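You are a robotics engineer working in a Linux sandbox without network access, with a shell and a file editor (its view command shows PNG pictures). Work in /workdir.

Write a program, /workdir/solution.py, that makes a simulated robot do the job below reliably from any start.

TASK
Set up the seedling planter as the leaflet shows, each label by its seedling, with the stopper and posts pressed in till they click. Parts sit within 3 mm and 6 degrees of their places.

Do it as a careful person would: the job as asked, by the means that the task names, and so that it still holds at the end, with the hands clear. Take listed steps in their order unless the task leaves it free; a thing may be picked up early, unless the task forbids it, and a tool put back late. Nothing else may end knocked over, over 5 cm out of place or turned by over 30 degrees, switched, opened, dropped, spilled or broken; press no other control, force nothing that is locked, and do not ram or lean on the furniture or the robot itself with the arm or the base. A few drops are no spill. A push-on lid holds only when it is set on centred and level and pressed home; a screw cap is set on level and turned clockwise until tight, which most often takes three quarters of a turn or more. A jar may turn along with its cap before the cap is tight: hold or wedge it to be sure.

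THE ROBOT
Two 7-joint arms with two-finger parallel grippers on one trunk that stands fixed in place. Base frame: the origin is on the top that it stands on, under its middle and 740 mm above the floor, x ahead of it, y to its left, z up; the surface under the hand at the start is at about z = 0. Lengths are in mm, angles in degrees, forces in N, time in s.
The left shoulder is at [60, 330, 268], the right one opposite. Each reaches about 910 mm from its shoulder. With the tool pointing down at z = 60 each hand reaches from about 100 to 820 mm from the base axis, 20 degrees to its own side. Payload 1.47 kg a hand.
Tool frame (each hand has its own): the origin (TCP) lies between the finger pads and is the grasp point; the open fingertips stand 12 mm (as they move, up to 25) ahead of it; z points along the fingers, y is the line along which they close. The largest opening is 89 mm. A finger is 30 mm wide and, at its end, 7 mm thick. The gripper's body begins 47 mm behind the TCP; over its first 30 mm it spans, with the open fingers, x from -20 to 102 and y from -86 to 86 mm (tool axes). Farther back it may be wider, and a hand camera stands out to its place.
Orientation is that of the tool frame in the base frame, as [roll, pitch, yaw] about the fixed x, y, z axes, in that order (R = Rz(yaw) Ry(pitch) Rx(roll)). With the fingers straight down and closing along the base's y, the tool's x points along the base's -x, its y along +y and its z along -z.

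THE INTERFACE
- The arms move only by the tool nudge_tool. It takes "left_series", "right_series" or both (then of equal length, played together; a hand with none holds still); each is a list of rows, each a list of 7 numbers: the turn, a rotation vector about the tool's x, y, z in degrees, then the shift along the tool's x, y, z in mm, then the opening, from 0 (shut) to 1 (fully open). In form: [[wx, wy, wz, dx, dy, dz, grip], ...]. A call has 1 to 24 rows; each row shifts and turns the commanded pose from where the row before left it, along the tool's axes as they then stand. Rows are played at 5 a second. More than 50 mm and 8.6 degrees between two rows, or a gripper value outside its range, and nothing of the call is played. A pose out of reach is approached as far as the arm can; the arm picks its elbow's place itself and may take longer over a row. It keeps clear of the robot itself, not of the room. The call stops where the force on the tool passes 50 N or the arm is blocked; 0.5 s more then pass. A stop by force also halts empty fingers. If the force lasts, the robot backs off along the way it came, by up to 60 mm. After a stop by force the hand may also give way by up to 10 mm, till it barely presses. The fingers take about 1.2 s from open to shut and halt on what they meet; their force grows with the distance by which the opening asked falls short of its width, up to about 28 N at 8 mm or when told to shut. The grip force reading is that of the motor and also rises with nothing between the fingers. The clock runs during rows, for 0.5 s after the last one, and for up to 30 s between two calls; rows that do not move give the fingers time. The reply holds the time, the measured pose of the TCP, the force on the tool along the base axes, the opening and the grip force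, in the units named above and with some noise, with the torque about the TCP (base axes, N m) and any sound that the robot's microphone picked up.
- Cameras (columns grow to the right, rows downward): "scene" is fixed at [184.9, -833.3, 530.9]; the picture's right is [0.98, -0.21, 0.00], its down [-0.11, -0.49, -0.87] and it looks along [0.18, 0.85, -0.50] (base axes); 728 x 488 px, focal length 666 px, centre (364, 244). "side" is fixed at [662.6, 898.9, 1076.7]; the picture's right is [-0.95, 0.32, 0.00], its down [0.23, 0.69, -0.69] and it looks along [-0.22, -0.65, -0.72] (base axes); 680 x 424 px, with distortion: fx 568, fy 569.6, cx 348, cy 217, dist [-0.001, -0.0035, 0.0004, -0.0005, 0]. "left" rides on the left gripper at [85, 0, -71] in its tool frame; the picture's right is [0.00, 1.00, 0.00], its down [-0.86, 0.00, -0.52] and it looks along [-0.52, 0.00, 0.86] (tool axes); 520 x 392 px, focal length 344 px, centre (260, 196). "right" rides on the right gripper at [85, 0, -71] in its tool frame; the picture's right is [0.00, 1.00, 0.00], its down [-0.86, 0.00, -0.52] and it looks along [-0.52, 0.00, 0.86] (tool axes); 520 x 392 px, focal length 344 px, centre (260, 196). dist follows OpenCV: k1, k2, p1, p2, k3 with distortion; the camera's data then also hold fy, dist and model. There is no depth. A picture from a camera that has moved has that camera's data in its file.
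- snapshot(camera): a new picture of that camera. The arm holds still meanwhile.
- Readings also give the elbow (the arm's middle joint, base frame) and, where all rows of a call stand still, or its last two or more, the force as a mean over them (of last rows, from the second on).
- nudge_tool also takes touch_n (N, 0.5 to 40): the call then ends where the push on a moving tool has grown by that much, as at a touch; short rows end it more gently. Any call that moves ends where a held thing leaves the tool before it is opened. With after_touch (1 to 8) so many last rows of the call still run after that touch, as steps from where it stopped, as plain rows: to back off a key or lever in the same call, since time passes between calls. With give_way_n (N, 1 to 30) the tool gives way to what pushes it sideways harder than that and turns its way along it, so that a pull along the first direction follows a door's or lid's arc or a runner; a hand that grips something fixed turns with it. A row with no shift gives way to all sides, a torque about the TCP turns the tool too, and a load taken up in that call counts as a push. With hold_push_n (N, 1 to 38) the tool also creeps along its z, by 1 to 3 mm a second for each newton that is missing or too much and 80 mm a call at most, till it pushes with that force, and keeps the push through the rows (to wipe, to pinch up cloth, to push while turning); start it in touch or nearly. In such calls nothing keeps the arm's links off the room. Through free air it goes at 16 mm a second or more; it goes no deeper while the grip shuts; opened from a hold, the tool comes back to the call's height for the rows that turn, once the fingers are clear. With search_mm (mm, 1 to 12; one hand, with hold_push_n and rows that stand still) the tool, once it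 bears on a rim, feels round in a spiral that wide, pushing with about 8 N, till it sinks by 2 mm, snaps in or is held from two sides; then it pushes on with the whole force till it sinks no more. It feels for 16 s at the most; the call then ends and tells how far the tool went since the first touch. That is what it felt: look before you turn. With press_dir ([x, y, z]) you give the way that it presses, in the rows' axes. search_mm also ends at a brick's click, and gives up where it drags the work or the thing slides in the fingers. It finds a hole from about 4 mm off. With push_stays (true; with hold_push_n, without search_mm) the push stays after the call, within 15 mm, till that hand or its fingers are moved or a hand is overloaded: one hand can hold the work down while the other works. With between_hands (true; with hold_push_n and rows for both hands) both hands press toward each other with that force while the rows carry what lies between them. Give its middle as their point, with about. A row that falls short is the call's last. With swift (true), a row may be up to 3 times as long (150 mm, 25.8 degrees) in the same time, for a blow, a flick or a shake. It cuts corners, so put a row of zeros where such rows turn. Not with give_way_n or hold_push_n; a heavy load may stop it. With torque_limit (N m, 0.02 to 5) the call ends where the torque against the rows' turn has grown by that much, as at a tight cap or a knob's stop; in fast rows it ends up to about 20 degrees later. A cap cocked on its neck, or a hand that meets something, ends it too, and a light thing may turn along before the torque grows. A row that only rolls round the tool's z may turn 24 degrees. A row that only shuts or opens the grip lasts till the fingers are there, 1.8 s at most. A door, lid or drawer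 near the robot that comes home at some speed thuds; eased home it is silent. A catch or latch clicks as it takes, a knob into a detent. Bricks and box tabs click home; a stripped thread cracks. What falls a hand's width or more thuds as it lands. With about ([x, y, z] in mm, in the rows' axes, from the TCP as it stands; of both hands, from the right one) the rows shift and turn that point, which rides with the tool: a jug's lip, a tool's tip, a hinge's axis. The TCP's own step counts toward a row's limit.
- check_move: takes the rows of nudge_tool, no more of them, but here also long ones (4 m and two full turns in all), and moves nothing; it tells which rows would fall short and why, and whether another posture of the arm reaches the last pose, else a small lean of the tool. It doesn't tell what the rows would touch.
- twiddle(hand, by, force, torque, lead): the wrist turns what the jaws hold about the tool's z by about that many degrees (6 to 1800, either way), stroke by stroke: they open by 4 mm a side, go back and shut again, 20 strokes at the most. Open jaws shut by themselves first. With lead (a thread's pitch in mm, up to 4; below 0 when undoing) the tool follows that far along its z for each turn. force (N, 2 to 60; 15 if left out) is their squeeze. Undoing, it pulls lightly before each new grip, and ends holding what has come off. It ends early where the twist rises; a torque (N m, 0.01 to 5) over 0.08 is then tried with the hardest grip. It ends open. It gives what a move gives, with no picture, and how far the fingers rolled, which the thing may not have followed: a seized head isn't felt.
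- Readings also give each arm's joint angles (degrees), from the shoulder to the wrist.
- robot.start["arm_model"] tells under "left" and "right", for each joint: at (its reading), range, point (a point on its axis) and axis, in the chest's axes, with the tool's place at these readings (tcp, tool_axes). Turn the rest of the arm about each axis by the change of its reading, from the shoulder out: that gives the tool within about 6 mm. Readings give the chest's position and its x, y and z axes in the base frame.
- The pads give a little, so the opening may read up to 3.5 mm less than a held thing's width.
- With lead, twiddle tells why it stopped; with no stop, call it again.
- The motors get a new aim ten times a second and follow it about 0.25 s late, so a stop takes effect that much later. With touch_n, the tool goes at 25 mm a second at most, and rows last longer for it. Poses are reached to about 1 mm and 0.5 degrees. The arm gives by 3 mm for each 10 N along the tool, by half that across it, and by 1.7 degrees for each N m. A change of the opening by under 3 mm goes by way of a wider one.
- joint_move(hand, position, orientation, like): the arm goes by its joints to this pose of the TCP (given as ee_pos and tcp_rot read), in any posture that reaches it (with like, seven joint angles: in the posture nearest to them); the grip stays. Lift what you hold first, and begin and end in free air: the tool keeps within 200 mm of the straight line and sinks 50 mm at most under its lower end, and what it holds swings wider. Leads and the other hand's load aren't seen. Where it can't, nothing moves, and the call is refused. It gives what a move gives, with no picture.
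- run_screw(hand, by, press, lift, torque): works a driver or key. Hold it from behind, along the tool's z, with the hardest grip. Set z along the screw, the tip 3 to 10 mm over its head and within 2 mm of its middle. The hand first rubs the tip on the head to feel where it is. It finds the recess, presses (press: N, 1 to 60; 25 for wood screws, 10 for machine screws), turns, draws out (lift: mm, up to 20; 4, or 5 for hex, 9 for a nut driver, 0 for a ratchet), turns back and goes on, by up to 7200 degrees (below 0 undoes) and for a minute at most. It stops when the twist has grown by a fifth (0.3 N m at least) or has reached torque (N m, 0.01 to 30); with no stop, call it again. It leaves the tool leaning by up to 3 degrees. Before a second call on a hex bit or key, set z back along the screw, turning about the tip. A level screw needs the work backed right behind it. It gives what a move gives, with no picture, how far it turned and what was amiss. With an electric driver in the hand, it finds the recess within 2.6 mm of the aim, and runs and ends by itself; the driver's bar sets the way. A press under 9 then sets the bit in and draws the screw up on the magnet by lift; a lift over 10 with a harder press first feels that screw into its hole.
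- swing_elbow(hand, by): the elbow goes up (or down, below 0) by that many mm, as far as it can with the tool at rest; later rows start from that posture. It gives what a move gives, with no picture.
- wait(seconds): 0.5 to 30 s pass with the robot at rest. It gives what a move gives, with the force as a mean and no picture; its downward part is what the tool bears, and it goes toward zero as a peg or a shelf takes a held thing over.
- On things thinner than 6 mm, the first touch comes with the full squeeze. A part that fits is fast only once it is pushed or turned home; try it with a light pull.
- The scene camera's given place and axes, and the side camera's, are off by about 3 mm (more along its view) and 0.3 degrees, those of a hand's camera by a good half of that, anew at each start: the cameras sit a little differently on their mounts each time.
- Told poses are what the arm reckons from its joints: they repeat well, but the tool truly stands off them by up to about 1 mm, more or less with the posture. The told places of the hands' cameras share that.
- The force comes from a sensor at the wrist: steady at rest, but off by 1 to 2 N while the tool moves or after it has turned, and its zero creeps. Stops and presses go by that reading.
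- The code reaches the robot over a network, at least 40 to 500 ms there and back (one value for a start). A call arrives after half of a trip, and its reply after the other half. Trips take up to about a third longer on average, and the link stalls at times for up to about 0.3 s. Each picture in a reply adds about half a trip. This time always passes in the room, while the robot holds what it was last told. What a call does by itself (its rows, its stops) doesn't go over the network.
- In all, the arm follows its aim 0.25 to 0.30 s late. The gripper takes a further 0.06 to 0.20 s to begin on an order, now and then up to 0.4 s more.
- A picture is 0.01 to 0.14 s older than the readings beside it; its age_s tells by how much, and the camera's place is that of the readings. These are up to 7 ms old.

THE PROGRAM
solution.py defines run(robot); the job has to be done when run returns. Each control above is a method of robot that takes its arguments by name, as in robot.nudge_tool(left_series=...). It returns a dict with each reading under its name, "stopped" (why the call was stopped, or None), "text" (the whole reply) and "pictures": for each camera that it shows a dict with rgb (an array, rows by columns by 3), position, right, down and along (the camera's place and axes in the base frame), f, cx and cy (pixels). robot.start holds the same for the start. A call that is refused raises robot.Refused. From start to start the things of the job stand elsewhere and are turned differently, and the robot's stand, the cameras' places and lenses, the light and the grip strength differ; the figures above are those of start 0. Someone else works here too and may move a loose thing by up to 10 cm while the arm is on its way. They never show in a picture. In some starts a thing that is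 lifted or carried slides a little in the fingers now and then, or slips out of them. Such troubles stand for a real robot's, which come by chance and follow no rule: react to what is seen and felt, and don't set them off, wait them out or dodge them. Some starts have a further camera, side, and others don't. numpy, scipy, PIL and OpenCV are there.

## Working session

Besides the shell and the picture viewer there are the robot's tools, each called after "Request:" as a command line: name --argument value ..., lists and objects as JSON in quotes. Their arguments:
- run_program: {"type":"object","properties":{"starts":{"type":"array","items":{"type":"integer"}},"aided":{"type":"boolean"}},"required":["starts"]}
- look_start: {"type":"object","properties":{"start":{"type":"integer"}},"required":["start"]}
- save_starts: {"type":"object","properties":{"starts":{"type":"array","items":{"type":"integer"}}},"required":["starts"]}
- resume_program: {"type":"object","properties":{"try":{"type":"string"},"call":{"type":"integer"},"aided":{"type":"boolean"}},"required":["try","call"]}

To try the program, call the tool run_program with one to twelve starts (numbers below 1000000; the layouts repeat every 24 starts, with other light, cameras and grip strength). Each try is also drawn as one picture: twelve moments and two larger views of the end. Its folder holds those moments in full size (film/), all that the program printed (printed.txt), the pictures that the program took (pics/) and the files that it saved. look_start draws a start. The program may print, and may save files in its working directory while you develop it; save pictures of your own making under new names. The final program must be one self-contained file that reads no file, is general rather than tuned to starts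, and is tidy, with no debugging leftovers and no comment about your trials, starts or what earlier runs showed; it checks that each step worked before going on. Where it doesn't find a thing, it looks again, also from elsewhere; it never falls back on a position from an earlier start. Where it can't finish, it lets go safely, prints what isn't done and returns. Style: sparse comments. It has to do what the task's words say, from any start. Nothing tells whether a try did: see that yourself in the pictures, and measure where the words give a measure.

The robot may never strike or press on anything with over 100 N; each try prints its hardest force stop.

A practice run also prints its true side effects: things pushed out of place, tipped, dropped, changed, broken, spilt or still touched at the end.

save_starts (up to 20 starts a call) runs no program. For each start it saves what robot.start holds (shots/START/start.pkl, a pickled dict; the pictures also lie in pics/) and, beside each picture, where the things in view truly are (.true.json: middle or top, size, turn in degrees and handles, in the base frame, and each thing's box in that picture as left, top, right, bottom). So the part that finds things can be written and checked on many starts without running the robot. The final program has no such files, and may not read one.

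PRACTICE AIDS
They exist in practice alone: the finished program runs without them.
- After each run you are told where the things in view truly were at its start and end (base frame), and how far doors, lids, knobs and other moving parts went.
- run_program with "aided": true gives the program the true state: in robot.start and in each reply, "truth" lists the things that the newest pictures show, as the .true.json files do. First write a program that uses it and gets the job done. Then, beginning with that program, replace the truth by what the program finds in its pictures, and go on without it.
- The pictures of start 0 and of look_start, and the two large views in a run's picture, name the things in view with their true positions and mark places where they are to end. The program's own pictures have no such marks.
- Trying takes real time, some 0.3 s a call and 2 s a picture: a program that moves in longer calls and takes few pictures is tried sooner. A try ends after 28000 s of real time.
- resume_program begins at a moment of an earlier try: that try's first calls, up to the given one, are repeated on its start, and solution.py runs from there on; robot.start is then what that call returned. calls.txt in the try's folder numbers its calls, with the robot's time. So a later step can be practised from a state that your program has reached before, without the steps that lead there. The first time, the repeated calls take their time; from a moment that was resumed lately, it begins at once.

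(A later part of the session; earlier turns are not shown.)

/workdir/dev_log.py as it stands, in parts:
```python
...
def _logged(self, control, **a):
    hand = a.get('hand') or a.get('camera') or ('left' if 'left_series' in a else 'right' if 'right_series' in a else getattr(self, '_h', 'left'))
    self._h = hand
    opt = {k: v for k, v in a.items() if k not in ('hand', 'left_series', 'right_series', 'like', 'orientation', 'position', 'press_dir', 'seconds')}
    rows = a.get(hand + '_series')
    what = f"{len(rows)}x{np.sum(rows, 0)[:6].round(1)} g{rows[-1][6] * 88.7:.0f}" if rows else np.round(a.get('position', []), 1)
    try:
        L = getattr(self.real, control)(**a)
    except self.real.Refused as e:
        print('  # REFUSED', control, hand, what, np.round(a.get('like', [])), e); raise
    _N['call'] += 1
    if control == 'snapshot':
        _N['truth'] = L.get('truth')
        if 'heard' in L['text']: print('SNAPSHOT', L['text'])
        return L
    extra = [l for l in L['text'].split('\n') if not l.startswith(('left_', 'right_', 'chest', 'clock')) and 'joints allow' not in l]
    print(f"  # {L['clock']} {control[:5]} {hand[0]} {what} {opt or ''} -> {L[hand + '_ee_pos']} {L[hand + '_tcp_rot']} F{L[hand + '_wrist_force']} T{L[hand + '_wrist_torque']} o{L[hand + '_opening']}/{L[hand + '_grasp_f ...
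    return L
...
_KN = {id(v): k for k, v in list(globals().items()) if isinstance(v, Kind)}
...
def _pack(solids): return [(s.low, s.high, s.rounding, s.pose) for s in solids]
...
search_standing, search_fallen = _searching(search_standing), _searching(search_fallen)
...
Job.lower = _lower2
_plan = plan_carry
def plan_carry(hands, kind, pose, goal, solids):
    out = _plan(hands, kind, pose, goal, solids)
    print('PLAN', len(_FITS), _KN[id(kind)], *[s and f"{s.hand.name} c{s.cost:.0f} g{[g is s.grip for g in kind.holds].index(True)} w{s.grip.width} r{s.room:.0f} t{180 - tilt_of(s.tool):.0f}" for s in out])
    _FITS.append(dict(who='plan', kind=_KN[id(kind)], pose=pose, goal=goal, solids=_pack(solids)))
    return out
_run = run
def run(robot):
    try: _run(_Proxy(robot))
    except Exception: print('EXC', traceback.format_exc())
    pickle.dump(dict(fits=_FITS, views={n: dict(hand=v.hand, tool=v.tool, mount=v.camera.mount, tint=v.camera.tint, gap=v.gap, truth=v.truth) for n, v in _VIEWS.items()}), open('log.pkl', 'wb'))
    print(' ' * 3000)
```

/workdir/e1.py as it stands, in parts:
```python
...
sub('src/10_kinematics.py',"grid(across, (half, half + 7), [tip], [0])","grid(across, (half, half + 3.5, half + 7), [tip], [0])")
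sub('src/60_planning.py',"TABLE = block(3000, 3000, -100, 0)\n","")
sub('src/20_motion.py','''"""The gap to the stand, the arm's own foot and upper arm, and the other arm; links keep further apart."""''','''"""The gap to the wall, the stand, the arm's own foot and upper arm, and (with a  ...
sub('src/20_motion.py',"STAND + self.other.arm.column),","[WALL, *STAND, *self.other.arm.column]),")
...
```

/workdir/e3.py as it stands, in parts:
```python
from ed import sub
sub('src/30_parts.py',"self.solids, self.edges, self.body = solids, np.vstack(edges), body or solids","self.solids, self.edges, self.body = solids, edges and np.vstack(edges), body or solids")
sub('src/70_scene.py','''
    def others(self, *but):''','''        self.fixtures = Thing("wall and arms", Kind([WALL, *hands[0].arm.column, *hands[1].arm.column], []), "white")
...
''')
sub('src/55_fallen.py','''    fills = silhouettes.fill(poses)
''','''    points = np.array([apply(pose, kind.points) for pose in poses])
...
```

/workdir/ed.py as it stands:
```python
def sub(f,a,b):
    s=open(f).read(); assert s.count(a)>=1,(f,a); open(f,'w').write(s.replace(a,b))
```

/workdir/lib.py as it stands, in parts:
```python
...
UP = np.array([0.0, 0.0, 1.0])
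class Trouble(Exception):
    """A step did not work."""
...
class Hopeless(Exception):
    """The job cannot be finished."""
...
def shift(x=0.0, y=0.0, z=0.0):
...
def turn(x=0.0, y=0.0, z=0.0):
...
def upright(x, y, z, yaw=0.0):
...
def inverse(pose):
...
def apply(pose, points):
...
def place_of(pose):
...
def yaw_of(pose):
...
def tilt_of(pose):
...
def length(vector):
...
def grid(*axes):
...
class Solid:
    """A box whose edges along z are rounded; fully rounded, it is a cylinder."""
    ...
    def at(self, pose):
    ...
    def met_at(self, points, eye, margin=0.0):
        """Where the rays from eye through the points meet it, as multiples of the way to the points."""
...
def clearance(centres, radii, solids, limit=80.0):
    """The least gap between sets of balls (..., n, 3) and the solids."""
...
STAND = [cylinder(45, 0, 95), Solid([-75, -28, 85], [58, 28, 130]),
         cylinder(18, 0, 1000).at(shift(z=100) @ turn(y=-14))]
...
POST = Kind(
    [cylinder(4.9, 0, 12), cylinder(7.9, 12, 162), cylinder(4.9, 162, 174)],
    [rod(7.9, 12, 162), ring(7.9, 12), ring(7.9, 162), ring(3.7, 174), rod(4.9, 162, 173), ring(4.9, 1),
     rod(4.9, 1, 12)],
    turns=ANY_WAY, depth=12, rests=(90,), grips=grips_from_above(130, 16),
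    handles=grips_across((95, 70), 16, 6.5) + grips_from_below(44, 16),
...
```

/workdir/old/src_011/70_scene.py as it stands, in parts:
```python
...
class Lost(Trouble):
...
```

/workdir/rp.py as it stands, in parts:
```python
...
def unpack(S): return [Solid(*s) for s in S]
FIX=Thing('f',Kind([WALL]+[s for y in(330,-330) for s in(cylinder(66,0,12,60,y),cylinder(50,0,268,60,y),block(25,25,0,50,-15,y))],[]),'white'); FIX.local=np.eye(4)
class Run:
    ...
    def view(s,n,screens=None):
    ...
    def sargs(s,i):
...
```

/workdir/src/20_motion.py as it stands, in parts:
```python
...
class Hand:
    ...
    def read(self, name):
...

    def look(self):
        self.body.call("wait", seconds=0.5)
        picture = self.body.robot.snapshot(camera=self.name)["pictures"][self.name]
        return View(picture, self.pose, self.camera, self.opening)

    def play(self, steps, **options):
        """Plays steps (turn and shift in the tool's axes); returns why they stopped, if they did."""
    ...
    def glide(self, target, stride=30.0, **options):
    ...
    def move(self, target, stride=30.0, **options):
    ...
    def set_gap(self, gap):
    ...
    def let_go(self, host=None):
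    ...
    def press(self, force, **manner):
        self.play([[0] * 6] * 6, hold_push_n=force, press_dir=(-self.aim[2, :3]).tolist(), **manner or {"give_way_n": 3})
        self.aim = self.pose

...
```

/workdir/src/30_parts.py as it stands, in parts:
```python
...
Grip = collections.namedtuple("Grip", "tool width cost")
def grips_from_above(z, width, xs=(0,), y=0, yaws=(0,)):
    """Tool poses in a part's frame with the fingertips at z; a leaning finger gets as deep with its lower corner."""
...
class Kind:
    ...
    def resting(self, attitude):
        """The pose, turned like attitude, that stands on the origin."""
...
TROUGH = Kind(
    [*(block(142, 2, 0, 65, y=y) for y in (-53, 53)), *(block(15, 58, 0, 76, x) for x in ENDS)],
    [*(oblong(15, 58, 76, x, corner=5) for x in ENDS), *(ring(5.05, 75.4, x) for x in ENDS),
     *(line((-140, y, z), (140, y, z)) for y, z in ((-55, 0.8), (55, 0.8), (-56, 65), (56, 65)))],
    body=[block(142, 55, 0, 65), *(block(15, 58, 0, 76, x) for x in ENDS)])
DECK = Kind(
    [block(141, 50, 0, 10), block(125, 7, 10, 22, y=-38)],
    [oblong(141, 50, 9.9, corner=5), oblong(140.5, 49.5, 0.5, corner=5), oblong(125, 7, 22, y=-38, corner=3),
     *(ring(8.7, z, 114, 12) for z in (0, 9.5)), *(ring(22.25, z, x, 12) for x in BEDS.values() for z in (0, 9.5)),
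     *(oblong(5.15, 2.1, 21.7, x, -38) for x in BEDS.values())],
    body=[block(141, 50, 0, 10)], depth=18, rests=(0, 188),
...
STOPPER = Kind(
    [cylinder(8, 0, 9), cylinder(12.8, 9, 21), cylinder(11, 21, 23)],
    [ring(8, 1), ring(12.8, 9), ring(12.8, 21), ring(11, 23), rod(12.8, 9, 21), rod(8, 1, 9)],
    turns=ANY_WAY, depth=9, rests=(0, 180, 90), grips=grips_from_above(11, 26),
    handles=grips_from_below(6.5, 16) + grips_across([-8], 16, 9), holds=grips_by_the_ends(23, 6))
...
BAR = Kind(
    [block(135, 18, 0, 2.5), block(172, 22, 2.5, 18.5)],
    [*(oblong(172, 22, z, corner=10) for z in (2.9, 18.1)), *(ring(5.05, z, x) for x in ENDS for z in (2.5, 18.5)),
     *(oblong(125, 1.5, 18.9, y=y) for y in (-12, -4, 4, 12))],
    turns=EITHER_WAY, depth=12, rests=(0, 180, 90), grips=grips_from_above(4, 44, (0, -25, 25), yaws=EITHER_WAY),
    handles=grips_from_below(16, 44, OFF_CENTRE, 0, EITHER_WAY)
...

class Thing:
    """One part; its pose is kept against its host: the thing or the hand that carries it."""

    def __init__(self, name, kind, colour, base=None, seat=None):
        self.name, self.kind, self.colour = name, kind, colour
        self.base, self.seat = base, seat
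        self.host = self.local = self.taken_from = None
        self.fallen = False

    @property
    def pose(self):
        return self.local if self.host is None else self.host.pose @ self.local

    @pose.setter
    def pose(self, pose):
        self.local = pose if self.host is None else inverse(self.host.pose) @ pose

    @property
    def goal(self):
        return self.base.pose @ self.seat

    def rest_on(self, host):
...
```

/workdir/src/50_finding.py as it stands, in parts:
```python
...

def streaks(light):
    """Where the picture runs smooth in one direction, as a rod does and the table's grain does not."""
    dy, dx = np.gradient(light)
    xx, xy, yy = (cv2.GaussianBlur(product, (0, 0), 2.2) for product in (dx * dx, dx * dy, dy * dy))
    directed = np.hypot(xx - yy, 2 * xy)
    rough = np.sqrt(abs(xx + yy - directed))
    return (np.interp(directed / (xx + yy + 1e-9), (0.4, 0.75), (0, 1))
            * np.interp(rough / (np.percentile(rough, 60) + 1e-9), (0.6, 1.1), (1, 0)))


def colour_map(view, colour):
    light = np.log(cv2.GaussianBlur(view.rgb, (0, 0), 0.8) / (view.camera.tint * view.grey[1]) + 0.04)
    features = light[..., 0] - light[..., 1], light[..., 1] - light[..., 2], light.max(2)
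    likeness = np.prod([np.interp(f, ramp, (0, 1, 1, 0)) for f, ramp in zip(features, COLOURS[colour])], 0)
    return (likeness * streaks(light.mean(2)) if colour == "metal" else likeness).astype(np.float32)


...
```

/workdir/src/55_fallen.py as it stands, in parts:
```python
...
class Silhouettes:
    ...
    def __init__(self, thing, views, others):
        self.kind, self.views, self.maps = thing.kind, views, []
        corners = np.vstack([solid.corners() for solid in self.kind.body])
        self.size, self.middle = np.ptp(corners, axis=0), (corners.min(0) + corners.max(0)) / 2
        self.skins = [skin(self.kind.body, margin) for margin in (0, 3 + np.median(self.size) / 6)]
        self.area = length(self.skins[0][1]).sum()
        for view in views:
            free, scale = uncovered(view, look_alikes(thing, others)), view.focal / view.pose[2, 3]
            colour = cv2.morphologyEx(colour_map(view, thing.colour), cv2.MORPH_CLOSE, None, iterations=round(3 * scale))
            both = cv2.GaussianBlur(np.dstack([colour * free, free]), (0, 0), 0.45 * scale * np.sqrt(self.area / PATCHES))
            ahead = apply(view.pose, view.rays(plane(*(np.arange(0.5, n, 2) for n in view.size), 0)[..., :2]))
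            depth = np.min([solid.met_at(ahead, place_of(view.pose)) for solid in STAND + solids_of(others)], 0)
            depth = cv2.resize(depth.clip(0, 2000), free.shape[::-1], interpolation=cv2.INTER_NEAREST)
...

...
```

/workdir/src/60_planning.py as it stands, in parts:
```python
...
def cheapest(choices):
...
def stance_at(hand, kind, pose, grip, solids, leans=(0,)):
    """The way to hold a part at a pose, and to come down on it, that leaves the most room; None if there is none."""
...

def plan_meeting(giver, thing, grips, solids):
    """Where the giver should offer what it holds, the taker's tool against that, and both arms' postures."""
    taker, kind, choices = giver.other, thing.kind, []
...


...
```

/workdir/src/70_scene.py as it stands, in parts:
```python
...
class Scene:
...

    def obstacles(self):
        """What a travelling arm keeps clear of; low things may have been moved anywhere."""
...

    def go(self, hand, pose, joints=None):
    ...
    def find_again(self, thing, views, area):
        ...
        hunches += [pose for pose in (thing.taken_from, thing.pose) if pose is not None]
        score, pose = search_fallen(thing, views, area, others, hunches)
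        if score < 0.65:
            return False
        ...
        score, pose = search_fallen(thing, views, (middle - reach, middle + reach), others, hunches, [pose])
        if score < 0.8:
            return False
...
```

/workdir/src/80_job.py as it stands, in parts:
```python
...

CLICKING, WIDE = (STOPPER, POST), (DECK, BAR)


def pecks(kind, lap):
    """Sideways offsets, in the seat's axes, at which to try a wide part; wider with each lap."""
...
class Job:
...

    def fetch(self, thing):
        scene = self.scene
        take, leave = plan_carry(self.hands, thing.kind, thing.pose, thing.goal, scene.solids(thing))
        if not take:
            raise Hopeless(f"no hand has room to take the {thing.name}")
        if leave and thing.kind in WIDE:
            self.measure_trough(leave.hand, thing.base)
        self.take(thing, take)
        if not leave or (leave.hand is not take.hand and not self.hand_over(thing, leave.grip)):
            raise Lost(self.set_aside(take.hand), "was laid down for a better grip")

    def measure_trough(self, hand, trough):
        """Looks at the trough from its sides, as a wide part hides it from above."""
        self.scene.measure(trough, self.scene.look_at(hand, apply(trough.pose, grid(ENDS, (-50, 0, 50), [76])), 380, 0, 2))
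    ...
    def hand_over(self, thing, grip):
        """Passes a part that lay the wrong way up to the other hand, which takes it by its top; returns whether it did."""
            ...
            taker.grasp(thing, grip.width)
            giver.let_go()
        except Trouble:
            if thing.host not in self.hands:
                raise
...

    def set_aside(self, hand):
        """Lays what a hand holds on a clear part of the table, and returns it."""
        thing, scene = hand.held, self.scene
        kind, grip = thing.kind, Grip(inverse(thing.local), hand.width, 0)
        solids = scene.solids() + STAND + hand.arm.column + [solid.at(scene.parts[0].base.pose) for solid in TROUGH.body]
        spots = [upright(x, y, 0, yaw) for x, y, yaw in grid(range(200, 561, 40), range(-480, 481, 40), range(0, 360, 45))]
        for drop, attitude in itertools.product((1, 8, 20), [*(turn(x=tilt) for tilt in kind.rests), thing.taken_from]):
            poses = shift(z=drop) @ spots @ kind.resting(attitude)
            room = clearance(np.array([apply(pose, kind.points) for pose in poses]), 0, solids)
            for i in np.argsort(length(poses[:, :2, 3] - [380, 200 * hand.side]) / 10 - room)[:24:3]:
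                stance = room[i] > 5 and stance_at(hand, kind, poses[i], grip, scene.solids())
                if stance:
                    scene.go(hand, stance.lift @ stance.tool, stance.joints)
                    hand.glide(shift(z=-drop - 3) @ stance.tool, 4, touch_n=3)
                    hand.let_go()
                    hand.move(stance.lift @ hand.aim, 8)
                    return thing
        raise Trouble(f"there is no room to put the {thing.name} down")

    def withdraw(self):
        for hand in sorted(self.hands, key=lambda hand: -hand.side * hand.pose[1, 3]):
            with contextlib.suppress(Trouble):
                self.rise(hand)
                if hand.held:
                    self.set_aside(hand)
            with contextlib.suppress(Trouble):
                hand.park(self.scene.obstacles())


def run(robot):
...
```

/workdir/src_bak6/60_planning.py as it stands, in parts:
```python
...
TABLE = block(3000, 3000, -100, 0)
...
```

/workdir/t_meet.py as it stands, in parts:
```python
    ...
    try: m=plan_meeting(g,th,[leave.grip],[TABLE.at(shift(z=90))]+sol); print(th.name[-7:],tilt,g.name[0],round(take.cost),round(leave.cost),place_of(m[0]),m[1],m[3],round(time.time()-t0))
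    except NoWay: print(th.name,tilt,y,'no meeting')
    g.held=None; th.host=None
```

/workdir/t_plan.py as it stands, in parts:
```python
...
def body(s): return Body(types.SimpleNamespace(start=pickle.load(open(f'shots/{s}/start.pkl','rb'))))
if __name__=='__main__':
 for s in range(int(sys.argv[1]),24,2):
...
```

View /workdir/v/a.png

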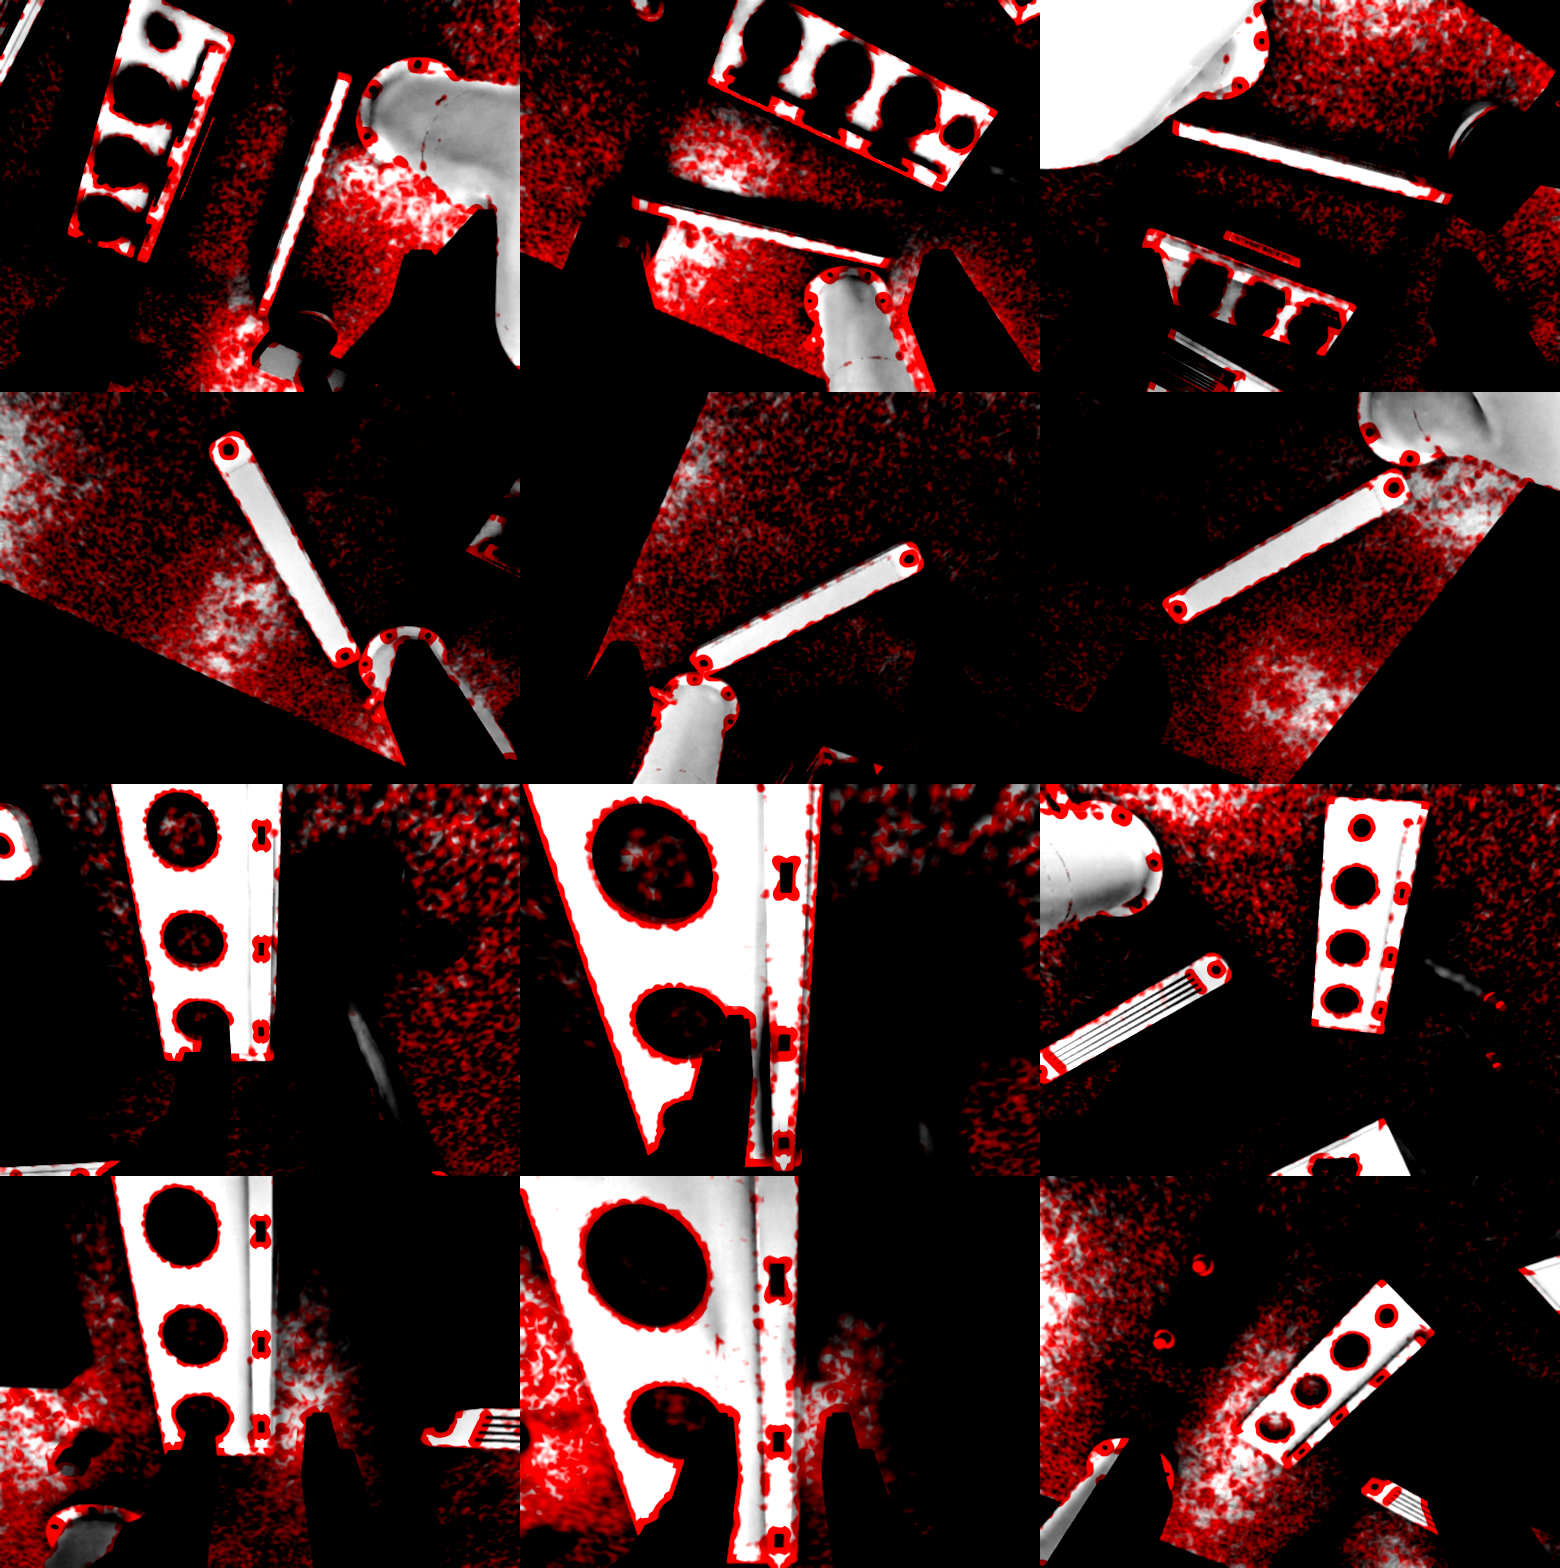

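```bash
cd /workdir && cat > e4.py <<'E'
from ed import sub
sub('src/50_finding.py','''def streaks(light):
    """Where the picture runs smooth in one direction, as a rod does and the table's grain does not."""
''','''def texture(light):
    """How far the picture runs in one direction, as along a rod, and how rough it is against the table's grain."""
''')
sub('src/50_finding.py','''    return (np.interp(directed / (xx + yy + 1e-9), (0.4, 0.75), (0, 1))
            * np.interp(rough / (np.percentile(rough, 60) + 1e-9), (0.6, 1.1), (1, 0)))
''','''    return directed / (xx + yy + 1e-9), rough / (np.percentile(rough, 60) + 1e-9)
''')
sub('src/50_finding.py','''    return (likeness * streaks(light.mean(2)) if colour == "metal" else likeness).astype(np.float32)
''','''    if colour == "metal":
        directed, rough = texture(light.mean(2))
        likeness *= np.interp(directed, (0.4, 0.75), (0, 1)) * np.interp(rough, (0.6, 1.1), (1, 0))
    return likeness.astype(np.float32)
''')
sub('src/55_fallen.py','''            both = cv2.GaussianBlur(np.dstack''','''            if thing.colour == "white":
                colour *= np.interp(texture(cv2.GaussianBlur(view.rgb.mean(2), (0, 0), 0.8))[1], (0.4, 0.75), (1, 0.2))
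            both = cv2.GaussianBlur(np.dstack''')
sub('src/70_scene.py','''        score, pose = search_fallen(thing, views, area, others, hunches)
''','''        askew = [thing.pose @ turn(*lean) for lean in grid((-6, 0, 6), (-6, 0, 6)) if kind is POST]
        wedged = [thing.goal @ shift(z=z) for z in range(10, kind.depth, 10)]
        score, pose = search_fallen(thing, views, area, others, hunches, askew + wedged)
''')
E
python3 e4.py; ./build.sh dev_log.py; cat > t_b.py <<'E'
from rp import *
import sys
for d in sorted(glob.glob('runs/01[5-7]_*/log.pkl'))[int(sys.argv[1])::2]:
    R=Run(d.split('/')[1])
    for i,F in enumerate(R.fits):
        if F['who']=='search_fallen' and F['kind'] in ('DECK','BAR'):
            a=R.sargs(i); s,p=search_fallen(*a); k=a[0].kind
            print(d[5:17],i,F['kind'],round(F['out'][0],2),round(s,2),apply(p,k.middle).round(),round(yaw_of(p)),round(tilt_of(p)),*{str((t['centre'],t['yaw'],t['tilt'])) for v in a[1] for t in v.truth or () if t['name'].endswith(F['name'])},flush=True)
if sys.argv[1]=='0':
  for run,i in (('017_start119',154),('017_start119',155),('017_start111',236),('017_start111',246)):
    th,V,area,O,H,*G=Run(run).sargs(i); k=th.kind
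    goal=min(H[:-2],key=lambda h:length(place_of(h-H[-1])))
    s,p=search_fallen(th,V,area,O,H,[H[-1]@turn(*l) for l in grid((-6,0,6),(-6,0,6)) if k is POST]+[goal@shift(z=z) for z in range(10,k.depth,10)]) if len(H)>2 else (0,H[0]); print(run,i,s,apply(p,k.middle),tilt_of(p))
E
sed -i 's/goal=min(H\[:-2\]/goal=min(H[:1]/; s/ if len(H)>2 else (0,H\[0\])//' t_b.py; ./py t_b.py 0 > /tmp/o0 2>&1 & ./py t_b.py 1 > /tmp/o1 2>&1; wait; cat /tmp/o0 /tmp/o1
```

```text
017_start108 217 BAR 1.78 1.43 [247. 195.  10.] 97 0 ([247.0, 195.0, 10.0], -83.0, 0)
017_start108 218 BAR 1.81 1.44 [247. 195.  10.] -83 0 ([247.0, 195.0, 10.0], -83.0, 0)
017_start110 19 DECK 1.53 1.39 [382. 132.  10.] 2 0 ([383.0, 132.0, 11.0], 2.0, 0)
017_start110 20 DECK 1.49 1.38 [383. 132.  10.] 2 0 ([383.0, 132.0, 11.0], 2.0, 0)
017_start110 41 DECK 1.52 1.38 [560. 440.  10.] -46 0 ([560.0, 440.0, 11.0], -45.0, 0)
017_start110 42 DECK 1.5 1.4 [560. 440.  10.] -45 0 ([560.0, 440.0, 11.0], -45.0, 0)
017_start115 20 DECK 1.52 1.36 [172.  87.  10.] -178 0 ([172.0, 87.0, 11.0], -178.0, 0)
017_start115 21 DECK 1.52 1.39 [172.  87.  10.] -178 0 ([172.0, 87.0, 11.0], -178.0, 0)
017_start115 263 BAR 0.69 0.81 [ 111. -148.   47.] -75 106 ([116.0, -161.0, 22.0], -75.0, 90)
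017_start115 264 BAR 0.94 0.84 [ -54. -589.   76.] -53 135 ([116.0, -161.0, 22.0], -75.0, 90)
017_start117 289 BAR 1.53 1.67 [128.  39.  10.] 79 0 ([127.0, 39.0, 10.0], 79.0, 0)
017_start117 290 BAR 1.83 1.71 [128.  39.  10.] 79 0 ([127.0, 39.0, 10.0], 79.0, 0)
017_start119 20 DECK 1.5 1.36 [459. 183.  11.] 1 0 ([458.0, 183.0, 11.0], 1.0, 0)
017_start119 21 DECK 1.5 1.39 [459. 183.  11.] 1 0 ([458.0, 183.0, 11.0], 1.0, 0)
017_start119 154 1.163501159937363 [ 218.37 -138.59  106.9 ] 8.593493090409774
017_start119 155 1.2572687345644522 [ 218.09 -138.56  106.22] 8.159048451287791
017_start111 236 1.0641969845488424 [329.3  601.25  94.82] 9.006695833430589
017_start111 246 0.9760089588038364 [334.59 597.22  95.33] 8.861779241089572
016_start101 20 DECK 1.49 1.36 [303. 214.  10.] -2 0 ([303.0, 214.0, 11.0], -2.0, 0)
016_start101 21 DECK 1.48 1.4 [303. 214.  10.] -2 0 ([303.0, 214.0, 11.0], -2.0, 0)
016_start107 155 DECK 0.53 0.63 [454.   3.  65.] -86 108 ([420.0, 0.0, 47.0], 94.0, 40)
016_start107 157 DECK 0.47 0.47 [403.  -1.  69.] 94 2 ([420.0, 0.0, 47.0], 94.0, 40)
016_start107 159 DECK 0.53 0.37 [407.  -1.  69.] 94 1 ([420.0, 0.0, 47.0], 94.0, 40)
016_start107 161 DECK 0.42 0.4 [408.  -2.  68.] 95 0 ([420.0, 0.0, 47.0], 94.0, 40)
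016_start107 163 DECK 0.57 0.48 [402.   2.  68.] 94 2 ([420.0, 0.0, 47.0], 94.0, 40)
016_start107 188 DECK 0.61 0.46 [407.  -1.  69.] 94 1 ([420.0, 0.0, 47.0], 94.0, 40)
016_start107 190 DECK 0.81 0.58 [455.   2.  52.] 95 96 ([420.0, 0.0, 47.0], 94.0, 40)
016_start107 191 DECK 0.8 0.6 [455.   1.  48.] 94 97 ([420.0, 0.0, 47.0], 94.0, 40)
016_start107 193 DECK 0.63 0.7 [450. -16.  50.] -86 108 ([420.0, 0.0, 47.0], 94.0, 40)
016_start107 195 DECK 0.63 0.44 [406.  -0.  69.] 94 1 ([420.0, 0.0, 47.0], 94.0, 40)
016_start107 197 DECK 0.61 0.47 [476.   0.  64.] 97 149 ([420.0, 0.0, 47.0], 94.0, 40)
016_start107 199 DECK 0.06 0.02 [405.  -2.  69.] 94 0 ([420.0, 0.0, 47.0], 94.0, 40)
016_start107 201 DECK 0.19 0.17 [405.  -1.  69.] 94 0 ([420.0, 0.0, 47.0], 94.0, 40)
016_start107 203 DECK 0.0 0.0 [340. 244.  10.] -1 0 ([420.0, 0.0, 47.0], 94.0, 40)
016_start107 205 DECK 0.0 0.0 [405.  -2.  69.] 94 0 ([420.0, 0.0, 47.0], 94.0, 40)
016_start97/ 24 DECK 1.55 1.43 [335.  96.  77.] -93 4 ([335.0, 95.0, 78.0], -93.0, 4)
016_start97/ 25 DECK 1.55 1.44 [335.  95.  77.] -93 4 ([335.0, 95.0, 78.0], -93.0, 4)
017_start109 19 DECK 1.5 1.39 [428. 246.  10.] -18 0 ([429.0, 247.0, 11.0], -18.0, 0)
017_start109 20 DECK 1.47 1.38 [428. 247.  10.] -18 0 ([429.0, 247.0, 11.0], -18.0, 0)
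017_start109 167 BAR 1.74 1.48 [202. -56.  10.] -37 0 ([202.0, -56.0, 10.0], -37.0, 0)
017_start109 168 BAR 1.81 1.75 [202. -56.  10.] -37 0 ([202.0, -56.0, 10.0], -37.0, 0)
017_start111 19 DECK 0.87 1.43 [273. 545.  29.] 148 9 ([274.0, 544.0, 29.0], 148.0, 9)
017_start111 20 DECK 1.51 1.39 [273. 544.  29.] 148 9 ([274.0, 544.0, 29.0], 148.0, 9)
017_start116 19 DECK 1.48 1.35 [419. 347.  10.] 96 0 ([419.0, 345.0, 11.0], 96.0, 0)
017_start116 20 DECK 1.47 1.36 [419. 346.  10.] 96 0 ([419.0, 345.0, 11.0], 96.0, 0)
017_start116 359 BAR 1.64 1.66 [109. 548.   8.] 60 180 ([110.0, 548.0, 10.0], 60.0, 180)
017_start116 360 BAR 1.61 1.66 [109. 548.   9.] 60 180 ([110.0, 548.0, 10.0], 60.0, 180)
017_start118 19 DECK 1.5 1.38 [331. 151.  10.] -12 0 ([332.0, 151.0, 11.0], -12.0, 0)
017_start118 20 DECK 1.51 1.42 [331. 151.  10.] -12 0 ([332.0, 151.0, 11.0], -12.0, 0)
017_start118 42 DECK 1.45 1.33 [332. 153.  10.] -12 0 ([333.0, 152.0, 11.0], -12.0, 0)
017_start118 43 DECK 1.42 1.33 [332. 153.  10.] -12 0 ([333.0, 152.0, 11.0], -12.0, 0)
017_start118 527 BAR 1.82 1.47 [ 235. -148.   10.] 82 0 ([234.0, -148.0, 10.0], 82.0, 0)
017_start118 528 BAR 1.79 1.38 [ 235. -148.   10.] 82 0 ([234.0, -148.0, 10.0], 82.0, 0)
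```

```bash
cd /workdir && cat > e5.py <<'E'
from ed import sub
sub('src/70_scene.py',"if score < 0.8:","if score < 0.9:")
s=open('src/80_job.py').read()
a=s.index("    def set_aside"); b=s.index("    def withdraw")
s=s[:a]+'''    def set_aside(self, hand):
        """Lays what a hand holds on a clear part of the table, if it can where it is easy to take, and returns it."""
        thing, scene = hand.held, self.scene
        places = list(itertools.islice(clear_places(hand, scene.solids(), scene.footprints()), 10))
        if not places:
            raise Trouble(f"there is no room to put the {thing.name} down")
        handy = (place for place in places if plan_carry(self.hands, thing.kind, place[0], thing.goal, scene.solids()))
        _, stance, drop = next(handy, places[0])
        scene.go(hand, stance.lift @ stance.tool, stance.joints)
        hand.glide(shift(z=-drop - 3) @ stance.tool, 4, touch_n=3)
        hand.let_go()
        hand.move(stance.lift @ hand.aim, 8)
        return thing

    def draw_out(self, thing):
        """Slides a part that the fingers cannot get round toward open table, with the shut fingertips on its top."""
        stance, way = plan_drag(self.hands, thing, self.scene.solids(thing), self.scene.footprints(thing))
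        if not stance:
            raise Hopeless(f"no hand has room to take the {thing.name}")
        hand = stance.hand
        hand.set_gap(0)
        self.scene.go(hand, stance.lift @ stance.tool, stance.joints)
        hand.glide(shift(z=-6) @ stance.tool, 4, touch_n=3)
        if abs(hand.pose[2, 3] - stance.tool[2, 3]) < 5:
            hand.glide(shift(*way) @ hand.aim, 3, hold_push_n=5, press_dir=hand.downward)
        hand.move(stance.lift @ hand.aim, 10)
        return thing

'''+s[b:]
a=s.index("    def fetch"); b=s.index("    def measure_trough")
s=s[:a]+'''    def fetch(self, thing):
        solids = self.scene.solids(thing)
        plan = plan_carry(self.hands, thing.kind, thing.pose, thing.goal, solids)
        take, leave = plan or (plan_rescue(self.hands, thing.kind, thing.pose, solids), None)
        if not take:
            raise Lost(self.draw_out(thing), "was drawn out of a tight spot")
        if leave and thing.kind in WIDE:
            self.measure_trough(leave.hand, thing.base)
        self.take(thing, take)
        if not leave or (leave.hand is not take.hand and not self.hand_over(thing, leave.grip)):
            raise Lost(self.set_aside(take.hand), "was laid down for a better grip")

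'''+s[b:]
open('src/80_job.py','w').write(s)
sub('src/80_job.py',"""            giver.let_go()
""","""            giver.let_go()
            giver.glide(giver.aim @ shift(z=-40), 10)
""")
sub('src/20_motion.py','''        self.play([[0] * 6] * 6, hold_push_n=force, press_dir=(-self.aim[2, :3]).tolist(), **manner or {"give_way_n": 3})
''','''        self.play([[0] * 6] * 6, hold_push_n=force, press_dir=self.downward, **manner or {"give_way_n": 3})
''')
sub('src/20_motion.py','''    def look(self):''','''    @property
    def downward(self):
        return (-self.aim[2, :3]).tolist()

    def look(self):''')
s=open('src/60_planning.py').read()
a=s.index("def plan_carry"); b=s.index("def plan_meeting")
s=s[:a]+'''def plan_carry(hands, kind, pose, goal, solids):
    """The stances for taking and for setting a part, of different hands where one cannot do both; or None."""
    plan, leans = None, (0, -10, 10) if kind in WIDE else (0,)
    for grip, hand in itertools.product(kind.grips, hands):
        if not plan or plan[0] > 6 + grip.cost:
            take = stance_at(hand, kind, pose, grip, solids, leans)
            leave = take and stance_at(hand, kind, goal, grip, solids)
            plan = cheapest([plan, leave and (take.cost + leave.cost, take, leave)])
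    for hand in hands if not plan or plan[0] > 40 else ():
        take = cheapest(stance_at(hand, kind, pose, grip, solids, leans) for grip in kind.handles)
        leave = take and cheapest(stance_at(hand.other, kind, goal, grip, solids) for grip in kind.grips)
        plan = cheapest([plan, leave and (take.cost + leave.cost + 20, take, leave)])
    return plan and plan[1:]


def plan_rescue(hands, kind, pose, solids):
    """A stance that only gets a part out of a tight spot; or None."""
    return cheapest(stance_at(hand, kind, pose, grip, solids, (0,) if kind.round else (0, -12, 12))
                    for grip, hand in itertools.product(kind.holds, hands))


def plan_drag(hands, thing, solids, footprints):
    """A stance with the shut fingertips on top of a part, or None, and the way that leads the part into the open."""
    points = apply(thing.pose, thing.kind.points)
    sky = apply(thing.pose, thing.kind.middle) + 300 * UP
    top = sky - UP * min(solid.met_at(sky - UP, sky) for solid in thing.solids())
    tools = [upright(*top, yaw) @ grip.tool for yaw in range(0, 360, 30) for grip in grips_from_above(0, 0)]
    stance = cheapest(stance_at(hand, thing.kind, thing.pose, Grip(inverse(thing.pose) @ tool, 0, 0), solids)
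                      for tool, hand in itertools.product(tools, hands))
    ways = np.array([apply(turn(z=yaw), [35, 0, 0]) for yaw in range(0, 360, 15)])
    return stance, ways[sum(clearance(points + share * ways[:, None], 0, footprints) for share in (0.3, 1)).argmax()]


def clear_places(hand, solids, footprints):
    """Poses on the table for what a hand holds, each with its stance and how far it has to drop; the best first."""
    thing, kind = hand.held, hand.held.kind
    grip = Grip(inverse(thing.local), hand.width, 0)
    spots = grid(range(200, 561, 40), range(-480, 481, 40), [0], range(0, 360, 45))
    for drop, attitude in itertools.product((1, 8, 20), [*(turn(x=tilt) for tilt in kind.rests), thing.taken_from]):
        poses = [upright(*spot) for spot in spots] @ kind.resting(attitude)
        room = clearance(np.array([apply(pose, kind.points) for pose in poses]), 0, footprints)
        cost = length(spots[:, :2] - [400, 60 * hand.side]) / 8 - room
        for _ in range(10):
            i = cost.argmin()
            cost += 25 * (length(spots[:, :2] - spots[i, :2]) < 100) + 100 * (length(spots - spots[i]) < 60)
            stance = room[i] > 5 and stance_at(hand, kind, shift(z=drop) @ poses[i], grip, solids)
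            if stance:
                yield poses[i], stance, drop


'''+s[b:]
open('src/60_planning.py','w').write(s)
sub('src/80_job.py','''CLICKING, WIDE = (STOPPER, POST), (DECK, BAR)


''','')
sub('src/30_parts.py','''

class Thing:''','''CLICKING, WIDE = (STOPPER, POST), (DECK, BAR)


class Thing:''')
sub('src/70_scene.py','''    def obstacles(self):''','''    def footprints(self, *but):
        """What takes up room on the table."""
        trough = self.parts[0].base
        return self.solids(*but) + self.fixtures.solids() + STAND + [solid.at(trough.pose) for solid in TROUGH.body]

    def obstacles(self):''')
s=open('dev_log.py').read()
a=s.index("_plan = plan_carry"); b=s.index("_run = run")
s=s[:a]+'''_plan, _rescue = plan_carry, plan_rescue
def _st(kind, s): return s and f"{s.hand.name} c{s.cost:.0f} g{[g is s.grip for g in kind.holds].index(True)} w{s.grip.width} r{s.room:.0f} t{180 - tilt_of(s.tool):.0f}"
def plan_carry(hands, kind, pose, goal, solids):
    out = _plan(hands, kind, pose, goal, solids)
    print('PLAN', len(_FITS), _KN[id(kind)], *[_st(kind, s) for s in out or [None]])
    _FITS.append(dict(who='plan', kind=_KN[id(kind)], pose=pose, goal=goal, solids=_pack(solids)))
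    return out
def plan_rescue(hands, kind, pose, solids):
    out = _rescue(hands, kind, pose, solids); print('RESCUE', _st(kind, out)); return out
'''+s[b:]
open('dev_log.py','w').write(s)
E
python3 e5.py; ./build.sh dev_log.py; grep -n -B3 -A3 'CLICKING, WIDE =' src/30_parts.py; cat > t_c.py <<'E'
from rp import *
from t_plan import body
def st(kind,s): return s and f"{s.hand.name} c{s.cost:.0f} w{s.grip.width} r{s.room:.0f} t{180 - tilt_of(s.tool):.0f}"
def replan(run,i,pose=None):
    r=Run(run); F=r.fits[i]; k=getattr(lib,F['kind']); b=body(int(run.split('start')[1])%24); S=unpack(F['solids']); t=time.time(); pose=F['pose'] if pose is None else pose(F['pose'])
    th=Thing('x',k,'white'); th.local=pose; th.taken_from=pose; FP=S+STAND+FIX.solids()+[Solid(*[(-142,-55,0),(142,55,65)],0,S[3].pose)]
    p=plan_carry(b.hands,k,pose,F['goal'],S); print(run,i,F['kind'],p and [st(k,s) for s in p],round(time.time()-t),end=' ')
    s=p[0] if p else plan_rescue(b.hands,k,pose,S)
    if not s:
        s,w=plan_drag(b.hands,th,S,FP); print('drag',st(k,s),w,round(time.time()-t)); return
    g=s.hand; th.local=inverse(s.tool)@pose; th.host=g; g.held=th; g.width=b.reading[g.name+'_opening']=s.grip.width
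    if not p:
        print('rescue',st(k,s),end=' ')
        for P,s2,d in itertools.islice(clear_places(g,S,FP),10):
            ok=plan_carry(b.hands,k,P,F['goal'],S); print(place_of(P)[:2].round(),d,bool(ok),end=';')
            if ok: break
    elif p[0].hand is not p[1].hand:
        try: m=plan_meeting(g,th,[p[1].grip],[TABLE.at(shift(z=90))]+S); print('meet',place_of(m[0]).round(),end='')
        except NoWay: print('no meeting',end='')
    print('',round(time.time()-t))
if __name__=='__main__':
    for a in (('017_start108',236),('017_start118',148),('017_start118',472),('017_start111',215),('017_start116',378)): replan(*a)
    for roll in (90,-90,45,135): replan('017_start116',378,lambda p:upright(200,560,0,60)@BAR.resting(turn(x=roll)))
    for roll in (188,90,-90,45,-45,135): replan('017_start116',15,lambda p:shift(*place_of(p))@turn(z=yaw_of(p))@DECK.resting(turn(x=roll)))
E
./py t_c.py
```

```text
163-     block(205, 60, 0, 96, y=36)],
164-    [*(line((-210, y, z), (210, y, z)) for y, z in ((-96, 3), (95, 266))),
165-     *(line((x, -96, 3), (x, 95, 266)) for x in (-210, 210))])
166:CLICKING, WIDE = (STOPPER, POST), (DECK, BAR)
167-
168-
169-class Thing:
017_start108 236 BAR None 1 drag right c9 w0 r13 t15 [-35.   0.   0.] 6
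017_start118 148 SEEDLING None 0 drag right c4 w0 r58 t0 [-9.06 33.81  0.  ] 6
017_start118 472 LABEL None 0 rescue right c7 w40 r39 t2 [467. 107.] 1 False;[498.  -0.] 1 False;[400. 218.] 1 False;[253. 147.] 1 False;[ 320. -382.] 1 False;[ 493. -133.] 1 False;[467. 133.] 1 False;[462. 120.] 1 False;[498.  -0.] 1 False;[400. 218.] 1 False; 3
017_start111 215 POST None 0 drag left c9 w0 r6 t30 [-35.   0.   0.] 4
017_start116 378 BAR ['left c13 w44 r48 t0', 'right c9 w44 r80 t0'] 3 meet [495.  11. 334.] 4
017_start116 378 BAR ['left c12 w16 r50 t0', 'right c9 w44 r80 t0'] 2 meet [445. 141. 361.] 4
017_start116 378 BAR ['left c12 w16 r50 t0', 'right c9 w44 r80 t0'] 2 meet [ 343. -132.  329.] 4
017_start116 378 BAR ['left c48 w44 r12 t35', 'left c4 w44 r80 t0'] 4  4
017_start116 378 BAR ['left c51 w44 r29 t35', 'right c9 w44 r80 t0'] 2 meet [445. 131. 326.] 4
017_start116 15 DECK ['left c11 w45.5 r28 t2', 'right c11 w14 r42 t0'] 2 meet [457.  18. 292.] 3
017_start116 15 DECK ['left c6 w10 r80 t0', 'right c11 w14 r42 t0'] 1 meet [446. 136. 350.] 3
017_start116 15 DECK ['left c11 w22 r80 t0', 'right c11 w14 r42 t0'] 2 meet [ 333. -128.  338.] 4
017_start116 15 DECK ['left c47 w10 r19 t35', 'right c11 w14 r42 t0'] 2 meet [446. 133. 353.] 4
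017_start116 15 DECK ['left c42 w14 r65 t35', 'left c9 w14 r42 t0'] 3  3
017_start116 15 DECK ['left c49 w10 r30 t35', 'right c11 w14 r42 t0'] 1 meet [446. 139. 347.] 3
```

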